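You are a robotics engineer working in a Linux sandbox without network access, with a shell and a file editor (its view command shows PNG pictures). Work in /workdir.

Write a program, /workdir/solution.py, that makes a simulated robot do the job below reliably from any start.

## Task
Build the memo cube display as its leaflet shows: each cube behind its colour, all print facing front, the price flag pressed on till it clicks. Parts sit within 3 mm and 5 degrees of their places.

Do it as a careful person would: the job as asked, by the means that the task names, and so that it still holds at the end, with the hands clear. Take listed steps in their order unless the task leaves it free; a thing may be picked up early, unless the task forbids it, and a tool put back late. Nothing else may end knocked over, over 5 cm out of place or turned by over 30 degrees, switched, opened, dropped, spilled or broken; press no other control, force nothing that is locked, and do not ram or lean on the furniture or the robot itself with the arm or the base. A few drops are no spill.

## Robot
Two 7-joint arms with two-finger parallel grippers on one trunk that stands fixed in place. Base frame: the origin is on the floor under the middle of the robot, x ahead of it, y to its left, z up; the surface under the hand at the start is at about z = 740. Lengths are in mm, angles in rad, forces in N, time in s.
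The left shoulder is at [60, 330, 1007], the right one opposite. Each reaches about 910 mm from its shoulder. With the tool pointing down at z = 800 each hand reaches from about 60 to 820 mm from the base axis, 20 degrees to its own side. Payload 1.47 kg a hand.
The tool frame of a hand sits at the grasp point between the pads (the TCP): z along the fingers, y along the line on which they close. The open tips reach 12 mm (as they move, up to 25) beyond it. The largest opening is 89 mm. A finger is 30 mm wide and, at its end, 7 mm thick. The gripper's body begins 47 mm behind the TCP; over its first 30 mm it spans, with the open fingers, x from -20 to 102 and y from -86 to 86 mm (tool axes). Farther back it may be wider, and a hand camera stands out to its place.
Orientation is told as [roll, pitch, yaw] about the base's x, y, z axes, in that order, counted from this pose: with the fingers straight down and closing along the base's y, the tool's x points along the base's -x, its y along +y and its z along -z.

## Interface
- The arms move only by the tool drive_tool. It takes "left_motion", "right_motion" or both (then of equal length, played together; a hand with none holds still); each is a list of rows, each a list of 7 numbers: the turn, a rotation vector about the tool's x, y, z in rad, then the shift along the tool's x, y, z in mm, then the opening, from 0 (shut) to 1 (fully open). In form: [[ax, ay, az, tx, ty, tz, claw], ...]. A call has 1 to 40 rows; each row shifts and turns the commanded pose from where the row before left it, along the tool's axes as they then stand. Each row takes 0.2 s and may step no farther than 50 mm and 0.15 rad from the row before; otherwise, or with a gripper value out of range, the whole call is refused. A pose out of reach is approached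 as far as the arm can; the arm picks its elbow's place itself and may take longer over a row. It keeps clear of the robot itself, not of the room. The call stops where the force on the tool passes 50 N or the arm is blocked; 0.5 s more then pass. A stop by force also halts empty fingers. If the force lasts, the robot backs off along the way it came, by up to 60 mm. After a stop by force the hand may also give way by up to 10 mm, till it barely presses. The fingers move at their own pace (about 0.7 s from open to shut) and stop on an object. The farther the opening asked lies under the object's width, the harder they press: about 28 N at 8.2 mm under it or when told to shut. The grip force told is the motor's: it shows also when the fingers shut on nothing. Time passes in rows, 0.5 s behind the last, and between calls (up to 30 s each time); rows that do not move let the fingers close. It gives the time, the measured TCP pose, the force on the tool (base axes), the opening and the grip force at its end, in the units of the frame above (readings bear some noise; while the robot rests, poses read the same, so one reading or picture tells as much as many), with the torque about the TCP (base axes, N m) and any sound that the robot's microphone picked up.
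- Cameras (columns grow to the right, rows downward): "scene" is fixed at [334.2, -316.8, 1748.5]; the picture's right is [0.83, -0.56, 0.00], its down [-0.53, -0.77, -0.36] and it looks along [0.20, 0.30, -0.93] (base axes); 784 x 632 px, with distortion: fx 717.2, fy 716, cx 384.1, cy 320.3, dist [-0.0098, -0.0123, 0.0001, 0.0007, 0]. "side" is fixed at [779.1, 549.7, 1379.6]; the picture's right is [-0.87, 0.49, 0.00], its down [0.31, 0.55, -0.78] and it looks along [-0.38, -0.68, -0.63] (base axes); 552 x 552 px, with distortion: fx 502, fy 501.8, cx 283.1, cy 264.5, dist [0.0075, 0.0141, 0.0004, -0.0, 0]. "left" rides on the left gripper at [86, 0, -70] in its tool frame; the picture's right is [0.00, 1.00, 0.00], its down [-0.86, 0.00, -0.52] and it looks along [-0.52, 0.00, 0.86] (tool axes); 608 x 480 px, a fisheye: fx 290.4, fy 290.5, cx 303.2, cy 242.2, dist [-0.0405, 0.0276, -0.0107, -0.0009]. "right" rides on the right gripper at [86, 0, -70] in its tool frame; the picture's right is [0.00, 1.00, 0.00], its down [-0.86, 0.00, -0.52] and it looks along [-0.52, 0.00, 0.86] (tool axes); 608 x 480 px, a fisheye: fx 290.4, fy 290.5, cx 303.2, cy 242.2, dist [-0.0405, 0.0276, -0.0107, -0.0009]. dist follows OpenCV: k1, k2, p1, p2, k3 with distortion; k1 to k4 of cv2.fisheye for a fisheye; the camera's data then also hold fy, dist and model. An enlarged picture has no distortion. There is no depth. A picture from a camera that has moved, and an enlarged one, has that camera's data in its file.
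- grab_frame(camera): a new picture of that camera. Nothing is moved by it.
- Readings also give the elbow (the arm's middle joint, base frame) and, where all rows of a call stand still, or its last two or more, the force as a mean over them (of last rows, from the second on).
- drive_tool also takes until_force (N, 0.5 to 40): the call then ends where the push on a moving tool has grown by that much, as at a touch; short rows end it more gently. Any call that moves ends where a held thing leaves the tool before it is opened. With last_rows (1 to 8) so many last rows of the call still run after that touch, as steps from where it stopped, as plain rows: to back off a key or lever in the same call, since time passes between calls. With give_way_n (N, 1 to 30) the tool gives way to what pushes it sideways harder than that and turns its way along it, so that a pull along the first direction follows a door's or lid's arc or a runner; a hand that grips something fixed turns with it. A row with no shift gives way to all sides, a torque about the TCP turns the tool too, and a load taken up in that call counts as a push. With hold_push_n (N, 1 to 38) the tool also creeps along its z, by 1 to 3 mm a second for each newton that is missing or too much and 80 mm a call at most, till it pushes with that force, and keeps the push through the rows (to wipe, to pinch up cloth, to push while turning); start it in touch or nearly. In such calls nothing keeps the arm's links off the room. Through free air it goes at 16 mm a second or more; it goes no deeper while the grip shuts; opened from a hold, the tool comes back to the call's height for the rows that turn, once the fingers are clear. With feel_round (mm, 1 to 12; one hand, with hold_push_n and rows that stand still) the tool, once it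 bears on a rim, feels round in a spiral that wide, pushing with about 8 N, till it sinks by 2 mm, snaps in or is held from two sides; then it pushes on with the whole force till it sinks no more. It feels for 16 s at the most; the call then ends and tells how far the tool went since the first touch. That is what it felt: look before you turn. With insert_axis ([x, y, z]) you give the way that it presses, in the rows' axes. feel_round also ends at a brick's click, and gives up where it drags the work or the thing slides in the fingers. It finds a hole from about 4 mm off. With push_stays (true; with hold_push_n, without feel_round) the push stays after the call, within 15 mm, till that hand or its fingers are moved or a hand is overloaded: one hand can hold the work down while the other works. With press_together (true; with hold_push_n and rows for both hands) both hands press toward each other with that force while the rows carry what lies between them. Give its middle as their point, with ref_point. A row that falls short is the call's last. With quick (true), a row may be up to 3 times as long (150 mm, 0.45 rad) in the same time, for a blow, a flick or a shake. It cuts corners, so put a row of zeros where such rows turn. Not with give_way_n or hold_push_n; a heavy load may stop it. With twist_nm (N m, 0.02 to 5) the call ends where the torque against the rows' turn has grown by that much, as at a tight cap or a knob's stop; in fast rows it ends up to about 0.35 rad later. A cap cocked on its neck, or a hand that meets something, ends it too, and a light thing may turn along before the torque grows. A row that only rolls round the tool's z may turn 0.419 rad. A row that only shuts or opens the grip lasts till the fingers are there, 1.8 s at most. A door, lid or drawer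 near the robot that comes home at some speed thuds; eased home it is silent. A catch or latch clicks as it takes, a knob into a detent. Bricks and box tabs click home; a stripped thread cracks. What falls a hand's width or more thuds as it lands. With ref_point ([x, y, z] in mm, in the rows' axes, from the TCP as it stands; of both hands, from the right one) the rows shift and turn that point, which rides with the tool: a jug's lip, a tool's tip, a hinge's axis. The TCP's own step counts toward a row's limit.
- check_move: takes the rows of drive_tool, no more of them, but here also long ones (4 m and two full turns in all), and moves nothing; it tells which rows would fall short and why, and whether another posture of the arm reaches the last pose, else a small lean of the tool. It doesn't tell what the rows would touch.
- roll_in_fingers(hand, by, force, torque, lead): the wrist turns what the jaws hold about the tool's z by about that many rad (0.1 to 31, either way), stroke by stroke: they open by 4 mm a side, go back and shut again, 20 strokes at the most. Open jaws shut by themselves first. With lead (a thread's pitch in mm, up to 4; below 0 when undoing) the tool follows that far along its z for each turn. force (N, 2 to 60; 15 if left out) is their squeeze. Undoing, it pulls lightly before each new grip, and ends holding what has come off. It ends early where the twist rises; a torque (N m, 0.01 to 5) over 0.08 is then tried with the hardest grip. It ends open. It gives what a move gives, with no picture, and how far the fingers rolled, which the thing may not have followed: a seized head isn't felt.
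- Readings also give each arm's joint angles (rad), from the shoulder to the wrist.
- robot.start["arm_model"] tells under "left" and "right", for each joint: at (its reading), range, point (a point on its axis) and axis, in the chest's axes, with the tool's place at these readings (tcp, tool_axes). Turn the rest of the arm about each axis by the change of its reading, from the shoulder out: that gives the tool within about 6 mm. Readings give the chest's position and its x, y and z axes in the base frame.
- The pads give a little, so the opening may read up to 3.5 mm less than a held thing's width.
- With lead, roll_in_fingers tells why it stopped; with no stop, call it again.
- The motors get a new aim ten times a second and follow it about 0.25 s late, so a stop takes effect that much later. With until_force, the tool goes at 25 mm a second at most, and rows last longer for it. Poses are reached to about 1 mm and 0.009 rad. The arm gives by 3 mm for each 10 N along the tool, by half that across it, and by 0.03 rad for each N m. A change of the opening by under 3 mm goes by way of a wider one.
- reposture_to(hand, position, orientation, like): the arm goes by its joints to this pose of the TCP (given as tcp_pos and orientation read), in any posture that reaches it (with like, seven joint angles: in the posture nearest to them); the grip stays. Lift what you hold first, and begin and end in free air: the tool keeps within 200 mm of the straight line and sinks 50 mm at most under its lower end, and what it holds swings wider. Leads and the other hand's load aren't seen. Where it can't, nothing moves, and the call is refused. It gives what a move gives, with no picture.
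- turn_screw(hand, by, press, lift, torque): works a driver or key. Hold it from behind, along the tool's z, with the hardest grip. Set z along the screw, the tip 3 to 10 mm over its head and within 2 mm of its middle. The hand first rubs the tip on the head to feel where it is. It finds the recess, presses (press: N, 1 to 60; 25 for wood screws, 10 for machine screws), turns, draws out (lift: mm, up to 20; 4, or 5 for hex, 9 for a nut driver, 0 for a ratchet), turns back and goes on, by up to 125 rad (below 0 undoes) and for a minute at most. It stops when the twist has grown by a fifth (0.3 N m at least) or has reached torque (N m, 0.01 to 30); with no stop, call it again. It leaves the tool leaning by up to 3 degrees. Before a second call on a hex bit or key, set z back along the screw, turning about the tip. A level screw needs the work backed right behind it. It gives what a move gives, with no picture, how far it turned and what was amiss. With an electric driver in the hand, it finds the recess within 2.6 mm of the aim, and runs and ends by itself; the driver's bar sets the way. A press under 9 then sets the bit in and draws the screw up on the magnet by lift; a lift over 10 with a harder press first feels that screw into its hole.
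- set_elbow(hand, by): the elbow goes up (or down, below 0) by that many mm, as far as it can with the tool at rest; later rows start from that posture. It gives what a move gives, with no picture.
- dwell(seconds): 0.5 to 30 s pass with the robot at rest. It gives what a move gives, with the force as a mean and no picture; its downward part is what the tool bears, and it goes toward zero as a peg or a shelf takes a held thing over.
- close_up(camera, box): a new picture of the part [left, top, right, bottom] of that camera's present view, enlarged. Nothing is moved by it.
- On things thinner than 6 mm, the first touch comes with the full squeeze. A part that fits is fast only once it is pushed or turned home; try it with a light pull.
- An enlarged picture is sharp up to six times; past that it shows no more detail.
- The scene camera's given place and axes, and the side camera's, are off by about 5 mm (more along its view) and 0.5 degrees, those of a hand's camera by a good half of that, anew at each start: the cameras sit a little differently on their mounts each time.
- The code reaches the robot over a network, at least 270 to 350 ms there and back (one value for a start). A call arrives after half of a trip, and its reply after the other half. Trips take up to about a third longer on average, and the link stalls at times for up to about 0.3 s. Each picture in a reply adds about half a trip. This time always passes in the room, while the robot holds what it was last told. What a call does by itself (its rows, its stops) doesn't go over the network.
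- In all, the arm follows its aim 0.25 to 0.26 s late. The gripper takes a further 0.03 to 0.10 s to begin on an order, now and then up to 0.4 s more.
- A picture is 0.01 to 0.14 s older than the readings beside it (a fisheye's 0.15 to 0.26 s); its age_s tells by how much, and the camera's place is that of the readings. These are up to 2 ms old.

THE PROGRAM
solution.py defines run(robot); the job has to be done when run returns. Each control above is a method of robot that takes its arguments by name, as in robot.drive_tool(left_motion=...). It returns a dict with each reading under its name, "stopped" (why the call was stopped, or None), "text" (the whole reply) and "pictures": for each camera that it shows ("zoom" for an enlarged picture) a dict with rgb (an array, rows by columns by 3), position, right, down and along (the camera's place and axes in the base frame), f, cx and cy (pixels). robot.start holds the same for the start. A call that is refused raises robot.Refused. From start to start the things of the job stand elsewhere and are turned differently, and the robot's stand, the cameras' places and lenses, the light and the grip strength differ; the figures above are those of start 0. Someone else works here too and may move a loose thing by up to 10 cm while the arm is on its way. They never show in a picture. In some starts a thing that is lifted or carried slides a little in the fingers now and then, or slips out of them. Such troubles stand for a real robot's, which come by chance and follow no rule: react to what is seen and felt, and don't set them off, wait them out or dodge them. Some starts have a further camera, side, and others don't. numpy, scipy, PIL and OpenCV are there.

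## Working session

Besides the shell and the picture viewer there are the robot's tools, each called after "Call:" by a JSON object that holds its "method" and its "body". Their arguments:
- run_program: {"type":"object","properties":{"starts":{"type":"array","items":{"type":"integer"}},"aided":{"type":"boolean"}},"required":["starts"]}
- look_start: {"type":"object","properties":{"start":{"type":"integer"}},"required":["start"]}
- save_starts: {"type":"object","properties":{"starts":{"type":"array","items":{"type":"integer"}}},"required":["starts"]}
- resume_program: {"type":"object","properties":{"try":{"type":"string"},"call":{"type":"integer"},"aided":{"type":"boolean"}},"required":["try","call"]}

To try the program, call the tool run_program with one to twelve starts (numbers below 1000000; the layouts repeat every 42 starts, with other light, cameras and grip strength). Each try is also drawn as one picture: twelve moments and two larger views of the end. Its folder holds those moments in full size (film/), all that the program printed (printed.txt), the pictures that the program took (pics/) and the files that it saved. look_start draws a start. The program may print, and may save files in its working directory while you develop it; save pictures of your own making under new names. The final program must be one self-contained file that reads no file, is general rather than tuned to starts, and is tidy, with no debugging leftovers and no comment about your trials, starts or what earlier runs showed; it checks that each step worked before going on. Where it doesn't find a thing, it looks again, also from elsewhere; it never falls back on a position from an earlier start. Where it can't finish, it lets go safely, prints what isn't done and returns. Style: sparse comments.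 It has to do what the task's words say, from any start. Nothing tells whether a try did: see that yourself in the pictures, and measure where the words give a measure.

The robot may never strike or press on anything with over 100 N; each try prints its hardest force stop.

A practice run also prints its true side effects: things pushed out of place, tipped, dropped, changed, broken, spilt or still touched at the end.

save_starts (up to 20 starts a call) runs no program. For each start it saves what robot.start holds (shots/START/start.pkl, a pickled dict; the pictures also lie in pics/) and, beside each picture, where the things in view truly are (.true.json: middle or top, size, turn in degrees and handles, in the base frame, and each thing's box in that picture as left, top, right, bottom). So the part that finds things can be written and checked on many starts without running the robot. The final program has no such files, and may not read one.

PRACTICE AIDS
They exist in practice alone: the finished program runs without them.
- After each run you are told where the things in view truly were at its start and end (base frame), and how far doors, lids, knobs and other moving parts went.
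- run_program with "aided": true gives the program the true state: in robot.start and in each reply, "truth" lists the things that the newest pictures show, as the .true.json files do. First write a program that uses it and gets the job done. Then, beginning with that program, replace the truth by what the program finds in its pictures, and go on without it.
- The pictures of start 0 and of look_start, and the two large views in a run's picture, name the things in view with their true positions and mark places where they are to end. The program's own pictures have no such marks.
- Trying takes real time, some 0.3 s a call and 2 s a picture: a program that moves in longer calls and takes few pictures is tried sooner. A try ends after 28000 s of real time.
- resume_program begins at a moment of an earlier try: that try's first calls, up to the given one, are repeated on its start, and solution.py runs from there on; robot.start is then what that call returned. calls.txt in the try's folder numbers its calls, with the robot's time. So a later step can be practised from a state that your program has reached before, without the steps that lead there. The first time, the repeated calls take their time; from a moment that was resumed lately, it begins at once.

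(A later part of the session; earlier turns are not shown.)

View /workdir/out/a.png

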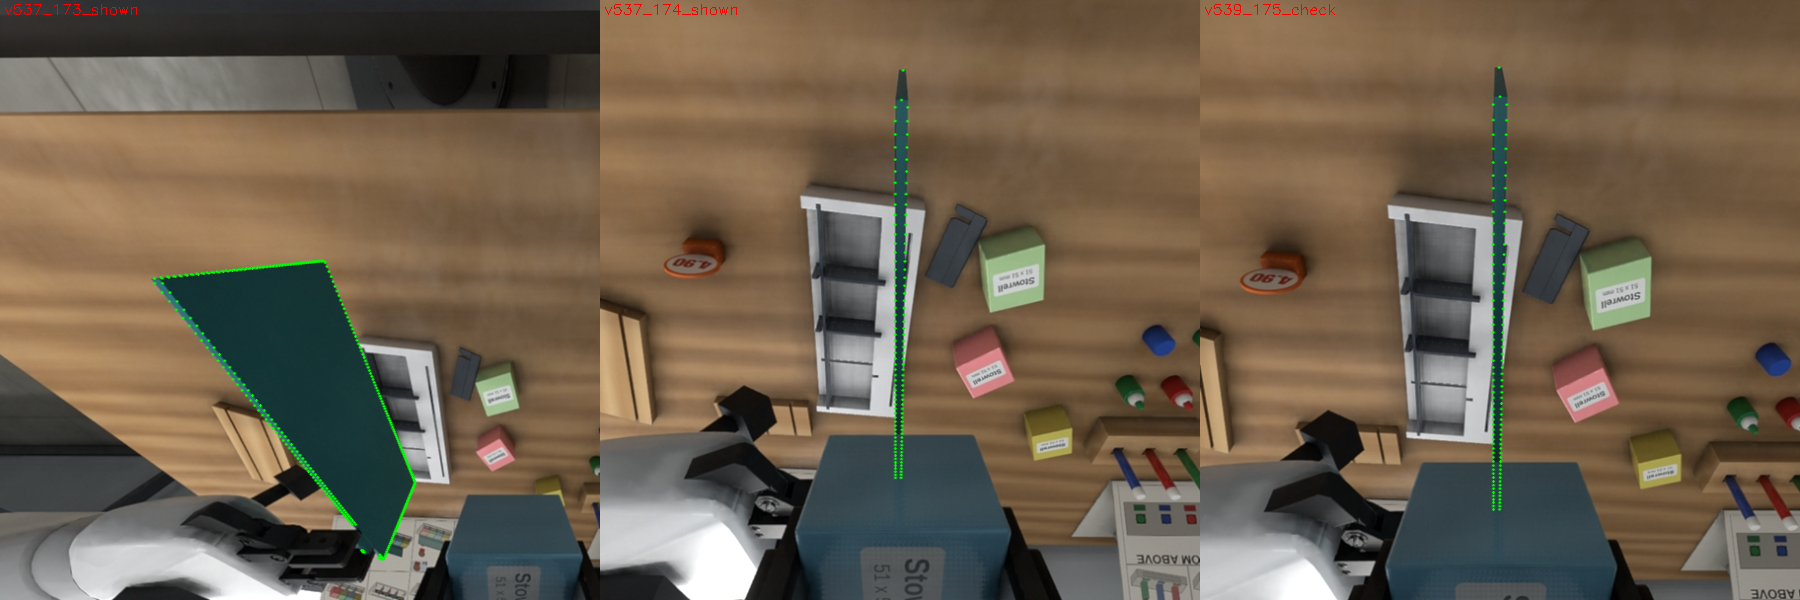

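```bash
cd /workdir && ls && wc -l src/*.py dev/*.py && cat dev/build.sh && ls runs | tail -20
```

```text
dev
out
pics
runs
shots
solution.py
src
src_old1
src_old2
src_old3
src_old4
src_old5
src_old6
start0
   250 src/10_geom.py
   278 src/20_view.py
   205 src/30_find.py
   282 src/40_rig.py
   125 src/50_ways.py
   302 src/60_bench.py
   512 src/70_job.py
    25 dev/c1.py
    40 dev/c2.py
    23 dev/c3.py
    29 dev/col.py
    22 dev/col2.py
    55 dev/dbg.py
    63 dev/drop.py
    31 dev/dv.py
   240 dev/e1.py
   126 dev/e2.py
    22 dev/e3.py
    13 dev/e4.py
     2 dev/e5.py
     5 dev/e6.py
    90 dev/e7.py
    48 dev/e8.py
    23 dev/e9.py
    12 dev/ed.py
     6 dev/ends.py
    12 dev/f1.py
    17 dev/f2.py
    13 dev/m1.py
     5 dev/m2.py
    21 dev/rect.py
    28 dev/s1.py
     7 dev/s2.py
    10 dev/sheet.py
     9 dev/show.py
  2009 dev/sol.py
  1558 dev/sol_020.py
     7 dev/t1.py
    12 dev/t10.py
    29 dev/t11.py
    20 dev/t12.py
    10 dev/t13.py
    17 dev/t14.py
    21 dev/t15.py
    14 dev/t16.py
    10 dev/t17.py
    17 dev/t2.py
    12 dev/t3.py
    15 dev/t4.py
    14 dev/t5.py
    12 dev/t6.py
    25 dev/t7.py
    16 dev/t8.py
    21 dev/t9.py
    14 dev/tile.py
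     6 dev/truth.py
    68 dev/xlib.py
  6878 total
#!/bin/bash
# build.sh [extra]: joins the parts for practice; build.sh final: without the practice lines
cd /workdir; cat src/[0-9]*.py dev/dbg.py > dev/sol.py
if [ "$1" == final ]; then cat src/[0-9]*.py | grep -vE '^\s*(for view in (views|wides): )?(dbg|dump)\(' > solution.py; else cat dev/sol.py $@ > solution.py; fi
python3 -m py_compile solution.py; rm -rf __pycache__
022_start27
022_start3
022_start30
022_start33
022_start35
022_start39
022_start41
023_start1
024_start53
024_start55
024_start64
024_start65
024_start73
024_start76
024_start78
024_start79
024_start80
024_start82
024_start85
024_start86
```

```bash
cd /workdir && cat src/10_geom.py src/20_view.py
```

```text
"""Builds the memo cube display: dividers, fence, cubes, header board, price flag."""
import collections
import contextlib
import functools
import itertools

import cv2
import numpy as np
from numpy.linalg import inv
from scipy.optimize import least_squares
from scipy.spatial import ConvexHull
from scipy.spatial.transform import Rotation

PI = np.pi
UP = np.array([0.0, 0.0, 1.0])


# ---------------------------------------------------------------- poses

def pose(at=(0, 0, 0), turn=(0, 0, 0)):
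    T = np.eye(4)
    T[:3, :3] = Rotation.from_rotvec(turn).as_matrix()
    T[:3, 3] = at
    return T


def shift(x=0.0, y=0.0, z=0.0):
    return pose((x, y, z))


def turn(x=0.0, y=0.0, z=0.0):
    return pose(turn=(x, y, z))


def apply(T, points):
    return np.asarray(points, float) @ T[:3, :3].T + T[:3, 3]


def rotvec(T):
    return Rotation.from_matrix(T[:3, :3]).as_rotvec()


def yaw_of(T):
    return np.arctan2(T[1, 0], T[0, 0])


def norm(v):
    return np.linalg.norm(v, axis=-1)


def unit(v):
    return v / np.maximum(norm(v), 1e-9)[..., None]


def wrap(angle):
    return (angle + PI) % (2 * PI) - PI


def level(T):
    return pose(T[:3, 3], (0, 0, yaw_of(T)))


def about(point, motion):
    return shift(*point) @ motion @ shift(*-np.asarray(point))


def between(A, B, share):
    D = inv(A) @ B
    return A @ pose(D[:3, 3] * share, rotvec(D) * share)


def grid(*axes):
    return np.stack(np.meshgrid(*axes, indexing='ij'), -1).astype(float)


def best_fit(fits):
    """Of these pairs of a pose and its support, the best."""
    return max(fits, key=lambda found: found[1])


def apart(A, B):
    """Distance and angle between two poses."""
    D = inv(A) @ B
    return norm(D[:3, 3]), norm(rotvec(D))


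# ---------------------------------------------------------------- shapes

def box(x0, x1, y0, y1, z0, z1):
    return np.array(list(itertools.product((x0, x1), (y0, y1), (z0, z1))), float)


def slab(outline, half=1.5):
    """A plate in the x-z plane; a third number gives a corner's own half thickness."""
    return np.array([(p[0], side * (p[2] if len(p) > 2 else half), p[1])
                     for p in outline for side in (-1, 1)], float)


class Shape:
    """A union of convex pieces, with sample points on its edges and faces; the real edges may be off by `play`."""

    def __init__(self, name, pieces, colours=(), step=2.0, play=0.4):
        self.name, self.pieces, self.colours, self.play = name, pieces, colours, play
        self.thickness = np.ptp(pieces[-1][:, 1])
        self.corners = np.vstack(pieces)
        self.low, self.high = self.corners.min(0), self.corners.max(0)
        self.middle, self.radius = (self.low + self.high) / 2, norm(self.high - self.low) / 2
        hulls = [ConvexHull(p) for p in pieces]
        planes = [np.unique(h.equations.round(6), axis=0) for h in hulls]
        self.planes = np.vstack(planes)
        self.first = np.cumsum([0] + [len(p) for p in planes[:-1]])
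        edges = np.vstack([self._edge_samples(h, step) for h in hulls])
        edges = edges[(self.depths(edges[:, :3]) < 0.1).sum(1) == 1]
        self.points, self.tangents, self.normal_a, self.normal_b = np.split(edges, 4, axis=1)
        self.sharp = (self.normal_a * self.normal_b).sum(1) < 0.6
        faces = np.vstack([self._face_samples(h, 2.5 * step) for h in hulls])
        faces = faces[self.depths(faces[:, :3] + 0.2 * faces[:, 3:]).min(1) > 0]
        self.skin, self.skin_normals = faces[:, :3], faces[:, 3:]

    @staticmethod
    def _edge_samples(hull, step):
        rows = []
        for i, corners in enumerate(hull.simplices):
            for k, j in enumerate(hull.neighbors[i]):
                a, b = hull.equations[i, :3], hull.equations[j, :3]
                if j > i and a @ b < 0.999:
                    p, q = hull.points[np.delete(corners, k)]
                    n = max(1, round(norm(q - p) / step))
                    rows += [[*(p + (q - p) * (m + 0.5) / n), *unit(q - p), *a, *b] for m in range(n)]
        return np.array(rows)

    @staticmethod
    def _face_samples(hull, step):
        rows, rng = [], np.random.default_rng(0)
        for corners, plane in zip(hull.points[hull.simplices], hull.equations):
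            area = norm(np.cross(corners[1] - corners[0], corners[2] - corners[0])) / 2
            for weights in rng.dirichlet((1, 1, 1), int(area / step ** 2 + rng.random())):
                rows.append([*(weights @ corners), *plane[:3]])
        return np.array(rows).reshape(-1, 6)

    def depths(self, points):
        """How far each point lies outside each piece (negative inside)."""
        return np.maximum.reduceat(points @ self.planes[:, :3].T + self.planes[:, 3], self.first, axis=1)

    def hides(self, points, eye, grow=-0.05):
        """Which points this shape hides from the eye; both in the shape's frame."""
        normals = self.planes[:, :3].astype(np.float32)
        start = points.astype(np.float32) @ normals.T + np.float32(self.planes[:, 3] - grow)
        change = np.float32(normals @ eye + self.planes[:, 3] - grow) - start
        at = -start / np.where(np.abs(change) < 1e-6, 1e-6, change)
        enter = np.maximum.reduceat(np.where(change < -1e-6, at, 0), self.first, axis=1)
        leave = np.minimum.reduceat(np.where(change < -1e-6, 1, at), self.first, axis=1)
        return (np.maximum(enter, 0) < np.minimum(leave, 1)).any(1)


# Each part's frame: origin under its middle, x to the right and y to the back as seen from its front.
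TABLE = 740.0
PITCH, FLOOR, RIM, SLOT_FLOOR = 55.55, 11.0, 35.0, 8.0
FENCE_Y, BACK_Y, HEADER_Y, SLOT_Y = -37.5, 16.6, 42.45, (-46.8, 24.0)
TAB_X, HEADER_TOP = 65.0, 115.0


def make_base():
    end, wall, front, back, foot = 118.5, 109.85, -52.0, 52.5, 3.0
    pieces = [box(-end, end, front, back, foot, SLOT_FLOOR), box(-wall, wall, front, SLOT_Y[0], SLOT_FLOOR, FLOOR),
              box(-wall, wall, SLOT_Y[1], HEADER_Y - 2, SLOT_FLOOR, RIM),
              box(-wall, wall, HEADER_Y + 2, back, SLOT_FLOOR, RIM)]
    sides = [-wall, -PITCH - 2, -PITCH + 2, -2, 2, PITCH - 2, PITCH + 2, wall]
    for x0, x1 in zip(sides[::2], sides[1::2]):
        pieces += [box(x0, x1, SLOT_Y[0], BACK_Y, SLOT_FLOOR, FLOOR), box(x0, x1, BACK_Y, SLOT_Y[1], SLOT_FLOOR, RIM)]
    for side in (-1, 1):
        pieces += [box(side * wall, side * end, front, FENCE_Y - 2, SLOT_FLOOR, RIM),
                   box(side * wall, side * end, FENCE_Y + 2, back, SLOT_FLOOR, RIM),
                   box(side * 114.2, side * end, FENCE_Y - 2, FENCE_Y + 2, SLOT_FLOOR, RIM),
                   box(side * 100.5, side * wall, HEADER_Y - 2, HEADER_Y + 2, SLOT_FLOOR, RIM)]
    return Shape('base', pieces, ('white', 'grey'), 3.0)


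def make_divider():
    """Its x runs from the back end to the notched front end."""
    return Shape('divider', [
        slab([(-33.7, 0, 0.6), (33.7, 0, 0.6), (35, 2), (35, 15), (-35, 15), (-35, 2)]),
        slab([(-35, 15), (24.5, 15), (24.5, 29), (22.5, 33), (-35, 33)]),
        slab([(28.5, 15), (35, 15), (35, 33), (30.5, 33), (28.5, 29)])], ('dark', 'grey'), 1.5)


def make_fence():
    sides = [-113.5, -PITCH - 2, -PITCH + 2, -2, 2, PITCH - 2, PITCH + 2, 113.5]
    pieces = [box(-113.5, 113.5, -1.5, 1.5, 12, 24)]
    for x0, x1 in zip(sides[::2], sides[1::2]):
        pieces.append(slab([(x0 + 1.6, 0), (x1 - 1.6, 0), (x1, 3), (x1, 12), (x0, 12), (x0, 3)]))
    return Shape('fence', pieces, ('dark', 'grey'))


def make_header():
    tab = slab([(-10, 0), (10, 0), (10, 7), (8.2, 10, 0.6), (-8.2, 10, 0.6), (-10, 7)]) + (TAB_X, 0, HEADER_TOP)
    board = slab([(-98.5, 0, 0.6), (98.5, 0, 0.6), (100, 2), (100, HEADER_TOP), (-100, HEADER_TOP), (-100, 2)])
    return Shape('header', [board, tab], ('teal',), 2.5)


def make_flag():
    angles = np.linspace(-1.16, PI + 1.16, 24)
    return Shape('flag', [box(-16, 16, -9, 9, 0, 18),
                          slab([(24 * np.cos(a), 40 + 24 * np.sin(a)) for a in angles], 1.2)], ('orange',), 1.5)


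BASE, DIVIDER, FENCE, HEADER, FLAG = make_base(), make_divider(), make_fence(), make_header(), make_flag()
COLOURS = ('yellow', 'blue', 'green', 'pink')
CUBES = {c: Shape(c + ' cube', [box(-25.3, 25.3, -25.3, 25.3, 0.2, 49.8)], (c,)) for c in COLOURS}
# The piece of its holder that hides a plate's foot, in the plate's frame.
HOLDERS = {shape: Shape('holder', [box(-half, half, side * 2, side * 19, -6, top) for side in (-1, 1)], step=6.0)
           for shape, half, top in ((DIVIDER, 27.5, 10), (FENCE, 85, 12), (HEADER, 85, 12))}
BAYS = (-83.45, -27.8, 27.8, 83.45)
SIGN = Shape('sign', HEADER.pieces + [piece + (TAB_X, 0, HEADER_TOP) for piece in FLAG.pieces])

# Where a part shows which way it faces: the notch, the patches, the lettering.
MARKS = {DIVIDER: grid(np.arange(21, 32, 0.4), [-1.6, 1.6], range(22, 27)),
         FENCE: grid(range(-108, 109, 2), [-1.6], [15, 17, 19]),
         HEADER: grid(range(-70, 71, 2), [-1.6], range(82, 104, 3)),
         FLAG: grid(np.arange(-15, 15, 0.7), [-1.6], range(34, 47))}
MARKS = {shape: points.reshape(-1, 3) for shape, points in MARKS.items()}


def fingertip(width):
    """How far the tips reach beyond the TCP at this opening."""
    return np.sqrt(55.0 ** 2 - (width / 2 - 8.5) ** 2) - 29.6


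@functools.lru_cache(None)
def hand_shape(width):
    """The gripper in its tool frame; the pads come first, the hand camera last."""
    tip, gap = fingertip(width), width / 2
    swing = gap * 0.8
    pads, links = [], []
    for side in (-1, 1):
        pads.append(box(-16, 16, side * gap, side * (gap + 6), tip - 42, tip))
        links += [box(-8.5, 8.5, side * (gap + 6), side * (gap + 13), tip - 44, tip - 8),
                  np.array([(x, side * y, z) for x in (-12, 12) for y, z in
                            [(gap + 1, tip - 42), (gap + 14, tip - 36), (gap + 23, tip - 51), (53 + swing, tip - 57 - swing / 3),
                             (53 + swing, tip - 66 - swing / 3), (45, -85), (8, -60)]])]
    body = [np.vstack([box(-20, 22, -53, 53, -47, -47), box(-22, 37, -53, 53, -125, -125)]),
            box(-46, -20, -20, 20, -118, -78), box(-45, 45, -45, 45, -290, -125),
            np.vstack([box(72, 102, -15, 15, -90, -58), box(25, 35, -6, 6, -118, -106)])]
    return Shape('hand', pads + links + body, step=2.5)


@functools.lru_cache(None)
def fingers_shape(width):
    """The gripper as its own camera sees it."""
    return Shape('fingers', hand_shape(width).pieces[:7], step=20.0)


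# ---------------------------------------------------------------- pictures

# Against the table's wood: log red/green, log blue/green, and the range of the log brightness.
TINTS = {'wood': [(0, 0, -0.5, 0.4), (0.07, -0.08, -0.8, 0.2), (-0.06, 0.08, 0, 0.4)],
         'white': [(-0.22, 0.3, 0.2, 1.2)],
         'grey': [(-0.22, 0.3, -0.3, 0)],
         'dark': [(-0.2, 0.27, -3, -0.5), (-0.1, 0.13, -3, -0.8)],
         'yellow': [(-0.16, -0.33, -0.4, 0.6), (-0.17, -0.12, 0.25, 0.8)],
         'blue': [(-0.55, 0.41, -0.2, 0.7)],
         'green': [(-0.39, 0.03, -0.3, 0.7)],
         'pink': [(0.22, 0.31, -0.3, 0.7), (0.02, 0.31, 0.4, 0.9)],
         'orange': [(0.45, -0.25, -0.9, 0.4), (0.3, -0.02, -0.6, 0.5), (0.5, -0.55, -0.9, 0.2)],
         'teal': [(-0.8, 0.26, -1.4, 0.1), (-0.5, 0.22, -1.2, -0.3)],
         'other': [(-0.6, 1.1, -1.5, 0.3), (1.0, 0.3, -1.5, 0.2), (0.6, 0.25, -1.5, -0.1), (-0.9, -0.3, -1.5, 0)]}
MOUNT_SLACK = (4, 4, 4, 0.8, 0.8, 0.8)


class Camera:
    """What a camera's pictures share: the lens, the correction of its place and how the wood looks."""

    def __init__(self, name, picture):
        self.name, self.lens, self.mount = name, picture, np.eye(4)
        view = View(picture, self)
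        table = grid(range(300, 760, 12), range(-460, 300, 12), [TABLE]).reshape(-1, 3)
        self.wood = np.median(np.log(sample(view.smooth(1), view.project(table[view.sees(table)])) + 4), axis=0)


class View:
    def __init__(self, picture, camera):
        self.camera = camera
        self.rgb = np.asarray(picture['rgb'])
        self.height, self.width = self.rgb.shape[:2]
        self.stated = np.eye(4)
        axes = np.column_stack([picture['right'], picture['down'], picture['along']])
        self.stated[:3, :3] = Rotation.from_matrix(axes).as_matrix()
        self.stated[:3, 3] = picture['position']
        self.focal = np.array([picture['f'], picture.get('fy', picture['f'])], float)
        self.centre = np.array([picture['cx'], picture['cy']], float)
        self.model, self.dist = picture.get('model'), np.array(picture.get('dist', ()), float)
        self.blockers = []
        self._smooth = {}

    @property
    def pose(self):
        return self.stated @ self.camera.mount

    @property
    def eye(self):
        return self.pose[:3, 3]

    def pixels(self, local):
        side = np.maximum(norm(local[..., :2]), 1e-9)[..., None]
        if self.model == 'fisheye':
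            angle = np.arctan2(side, local[..., 2:])
            flat = local[..., :2] / side * angle * np.polyval([*self.dist[::-1], 1], np.minimum(angle, 1.4) ** 2)
        else:
            flat = local[..., :2] / np.maximum(local[..., 2:], 1e-3)
            if self.model:
                r2 = np.minimum((flat ** 2).sum(-1, keepdims=True), 1.5)
                flat = flat * (1 + self.dist[0] * r2 + self.dist[1] * r2 ** 2)
        return flat * self.focal + self.centre

    def project(self, points):
        return self.pixels(apply(inv(self.pose), points))

    def rays(self, pixels):
        flat = (np.asarray(pixels, float) - self.centre) / self.focal
        size = np.maximum(norm(flat), 1e-9)[..., None]
        ideal = size.copy()
        if self.model:
            terms = [*self.dist[::-1], 1] if self.model == 'fisheye' else [self.dist[1], self.dist[0], 1]
            for _ in range(5):
                ideal = size / np.polyval(terms, np.minimum(ideal, 1.4) ** 2)
        angle = ideal if self.model == 'fisheye' else np.arctan(ideal)
        return np.concatenate([flat / size * np.sin(angle), np.cos(angle)], -1) @ self.pose[:3, :3].T

    def on_level(self, pixels, z):
        rays = self.rays(pixels)
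        return self.eye + rays * ((z - self.eye[2]) / np.minimum(rays[..., 2], -1e-3))[..., None]

    def inside(self, pixels, margin=3):
        ok = ((pixels >= margin) & (pixels < np.array([self.width, self.height]) - 1 - margin)).all(-1)
        if self.model == 'fisheye':
            ok &= norm((pixels - self.centre) / self.focal) < 1.0
        return ok

    def scale(self, point):
        """Pixels to the millimetre at that point."""
        across = self.pose[:3, 0]
        return norm(self.project(point + across) - self.project(point))

    def smooth(self, sigma):
        sigma = round(2 * sigma) / 2
        if sigma not in self._smooth:
            self._smooth[sigma] = cv2.GaussianBlur(self.rgb.astype(np.float32), (0, 0), sigma)
        return self._smooth[sigma]

    def tints(self):
        d = np.log(self.smooth(1) + 4) - self.camera.wood
        red, blue, light = d[..., 0] - d[..., 1], d[..., 2] - d[..., 1], d.mean(-1)
        return np.argmin([np.min([(red - r) ** 2 + (blue - b) ** 2 + 0.3 * (light - light.clip(low, high)) ** 2
                                  for r, b, low, high in kinds], axis=0) for kinds in TINTS.values()], axis=0)

    def mask(self, colours):
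        return np.isin(self.tints, [list(TINTS).index(c) for c in colours]).astype(np.float32)

    def shows(self, colours, points):
        """How far each point lies on one of these colours, 0 to 1."""
        return sample(self.mask(colours), self.project(points))

    def sees(self, points, others=(), margin=-0.05):
        """Which points lie in the picture and are hidden neither by a hand nor by the other things."""
        ok, sight = self.inside(self.project(points)), unit(points - self.eye)
        for shape, T, grow in self.blockers + [(s, T, margin) for s, T in others]:
            toward = apply(T, shape.middle) - self.eye
            near = ok & (norm(np.cross(sight, toward)) < shape.radius + 2 * grow)
            if near.any():
                ok[near] = ~shape.hides(apply(inv(T), points[near]), apply(inv(T), self.eye), grow)
        return ok


def sample(image, pixels):
    flat = np.asarray(pixels, np.float32).reshape(-1, 2)
    rows = len(flat) // 1024 + 1
    grid = np.zeros((rows * 1024, 2), np.float32)
    grid[:len(flat)] = flat
    out = cv2.remap(image, grid.reshape(rows, 1024, 2), None, cv2.INTER_LINEAR, borderMode=cv2.BORDER_REPLICATE)
    return out.reshape(rows * 1024, *image.shape[2:])[:len(flat)].reshape(*np.shape(pixels)[:-1], *image.shape[2:])


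class Outline:
    """The edges of a posed shape that one view shows."""

    def __init__(self, view, shape, T, others=()):
        self.view = view
        sight = unit(apply(inv(T), view.eye) - shape.points)
        a, b = (shape.normal_a * sight).sum(1), (shape.normal_b * sight).sum(1)
        rim = a * b <= 0
        ok = (rim | shape.sharp) & (np.maximum(a, b) > 0.02) & (np.abs((shape.tangents * sight).sum(1)) < 0.97)
        ok[ok] = view.sees(apply(T, shape.points[ok]), [(shape, T), *others])
        self.points, self.rim, self.count = shape.points[ok], rim[ok], int(ok.sum())
        world = apply(T, self.points)
        self.pixels = view.project(world)
        self.along = unit(view.project(world + 0.1 * shape.tangents[ok] @ T[:3, :3].T) - self.pixels)
        self.across = self.along[:, ::-1] * [1, -1]
        outward = view.project(world + 0.1 * (shape.normal_a + shape.normal_b)[ok] @ T[:3, :3].T) - self.pixels
        self.across *= np.where((outward * self.across).sum(1) < 0, -1, 1)[:, None]
        self.scale = view.scale(apply(T, shape.middle))

    def strength(self, offsets, sigma):
        """How strong an edge the picture has at these offsets across each sample."""
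        at = self.pixels[:, None] + offsets[:, None] * self.across[:, None]
        image, step = self.view.smooth(sigma), 0.8 * sigma * self.across[:, None]
        slope = sum(sample(image, at + step + t * self.along[:, None]) - sample(image, at - step + t * self.along[:, None])
                    for t in (-2, 0, 2))
        level = sample(self.view.smooth(5), self.pixels).mean(-1) + 20
        return np.sqrt((slope ** 2).mean(-1)) / (3 * level[:, None])

    def border(self, offsets):
        """How plainly the shape's own colour ends at these offsets across each sample of its silhouette."""
        def tint(offsets):
            d = np.log(sample(self.view.smooth(1), self.pixels[:, None] + offsets[:, None] * self.across[:, None]) + 4)
            return np.stack([d[..., 0] - d[..., 1], d[..., 2] - d[..., 1], 0.3 * d.mean(-1)], -1)

        own = np.median(tint(np.linspace(-30, -14, 5) * self.scale).reshape(-1, 3), axis=0)
        inner, outer = (np.exp(-(norm(tint(offsets + mm * self.scale) - own) / 0.2) ** 2) for mm in (-1.7, 1.7))
        return np.maximum(inner - outer, 0) * self.rim[:, None]

    def match(self, reach):
        """For each sample, the offset (px) to the likeliest edge within reach (mm), and its weight."""
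        reach = max(reach * self.scale, 2.0)
        offsets = np.arange(-np.ceil(reach) - 1, np.ceil(reach) + 1.1, 0.5)
        g = self.strength(offsets, 1.0)
        left, mid, right = g[:, :-2], g[:, 1:-1], g[:, 2:]
        merit = np.where((mid >= left) & (mid > right) & (mid > 0.025),
                         mid / (mid + 0.15) * np.exp(-(offsets[1:-1] / reach) ** 2), 0)
        rows, best = np.arange(self.count), merit.argmax(1)
        l, m, r = left[rows, best], mid[rows, best], right[rows, best]
        found = offsets[1:-1][best] + 0.25 * (l - r) / np.minimum(l - 2 * m + r, -1e-6)
        valid = merit[rows, best] > 0
        return np.where(valid, found, 0), valid * m / (m + 0.08)


def nudge(values):
    """A small motion: three shifts in mm, three turns in hundredths of a radian."""
    return pose(values[:3], np.asarray(values[3:]) / 100)


def slopes(outline, place, count):
    """How the samples move across their edges (px) with each number that `place` takes."""
    at = [outline.view.pixels(apply(place(step), outline.points)) for step in np.eye(count + 1, count) * 0.01]
    return np.array([((p - at[-1]) * outline.across).sum(1) / 0.01 for p in at[:-1]]).T


def search(shape, T, views, span, others=(), frame=None, by_colour=False):
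    """The pose within +-span (a nudge in `frame`, at most three of it free) that best meets the pictures' edges."""
    frame = T if frame is None else frame
    held = inv(frame) @ T
    outlines = [o for o in (Outline(v, shape, T, others) for v in views) if o.count > 10]
    if not outlines:
        return T
    lever = norm(apply(held, shape.corners)).max() / 100
    fine = max(0.7, 1 / max(o.scale for o in outlines), max(span[:3]) / 14)
    steps = [np.linspace(-s, s, 2 * min(14, int(np.ceil(s * (lever if i > 2 else 1) / fine))) + 1)
             for i, s in enumerate(span)]
    tries = grid(*steps).reshape(-1, 6).astype(np.float32)
    score = np.zeros(len(tries))
    for o in outlines:
        some = slice(None, None, 1 + o.count // 350)
        J = slopes(o, lambda x: inv(o.view.pose) @ frame @ nudge(x) @ held, 6)[some].astype(np.float32)
        moves = np.rint(J @ tries.T).astype(int)
        most = min(np.abs(moves).max(), 300)
        offsets = np.arange(-most, most + 1.0)
        g = o.strength(offsets, float(np.clip(0.45 * fine * o.scale, 1, 3)))[some]
        g = g / (g + 0.2)
        if by_colour:
            g = 0.5 * g + o.border(offsets)[some]
        score += np.take_along_axis(g, np.clip(moves + most, 0, 2 * most), 1).sum(0) * some.step
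    score *= 1 - 0.03 * ((tries / np.maximum(span, 1e-6)) ** 2).sum(1)
    return frame @ nudge(tries[score.argmax()]) @ held


def fit(shape, T, views, slack, others=(), frame=None, reach=2.0, cameras=()):
    """Fits the shape's edges; slack is the spread allowed to each number of a nudge in `frame`.

    The mounts of the named cameras are fitted along. Returns the pose and the share of its edges that were found.
    """
    frame = T if frame is None else frame
    held = inv(frame) @ T
    before = [c.mount for c in cameras]
    stiffness = np.diag(1 / np.maximum([*slack, *MOUNT_SLACK * len(cameras)], 1e-3) ** 2)
    x, support = np.zeros(len(stiffness)), 0.0

    def mount(camera, x):
        if camera not in cameras:
            return camera.mount
        i = cameras.index(camera)
        return before[i] @ nudge(x[6 + 6 * i:12 + 6 * i])

    for now in np.geomspace(reach, 1.75 * shape.play, 5 if reach <= 2 else 9):
        rows = []
        for view in views:
            o = Outline(view, shape, T, others)
            if o.count > 5:
                J = slopes(o, lambda d: inv(view.stated @ mount(view.camera, x + d)) @ frame @ nudge((x + d)[:6]) @ held,
                           len(x))
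                rows.append(np.column_stack([J, *o.match(now), np.full((o.count, 2), (o.scale, min(1, 100 / o.count)))]))
        if not rows:
            return T, 0.0
        rows = np.vstack(rows)
        J, (offset, weight, scale, share) = rows[:, :-4], rows[:, -4:].T
        step = np.zeros(len(x))
        for _ in range(5):
            w = share * weight / (1 + ((offset - J @ step) / np.maximum(0.45 * now * scale, 0.8)) ** 2) ** 2
            step = np.linalg.solve((J.T * w) @ J + stiffness, (J.T * w) @ offset - stiffness @ x)
        x += step
        T = frame @ nudge(x[:6]) @ held
        for camera in cameras:
            camera.mount = mount(camera, x)
        support = np.mean((weight > 0.3) & (np.abs(offset - J @ step) < np.maximum(shape.play * scale, 0.8)))
    return T, support


def remount(shape, poses, views):
    """Sets the mount of the camera that took these views so that the poses found in them are one; gives that pose."""
    seen = [view.project(apply(T, shape.corners)) for view, T in zip(views, poses)]

    def misses(x):
        views[0].camera.mount, corners = nudge(x[6:]), apply(poses[0] @ nudge(x[:6]), shape.corners)
        pixels = np.ravel([view.project(corners) for view in views]) - np.ravel(seen)
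        return np.append(pixels / 10, x[6:] / MOUNT_SLACK)

    x = least_squares(misses, np.zeros(12), loss='soft_l1', f_scale=0.2).x
    views[0].camera.mount = nudge(x[6:])
    return poses[0] @ nudge(x[:6])
```

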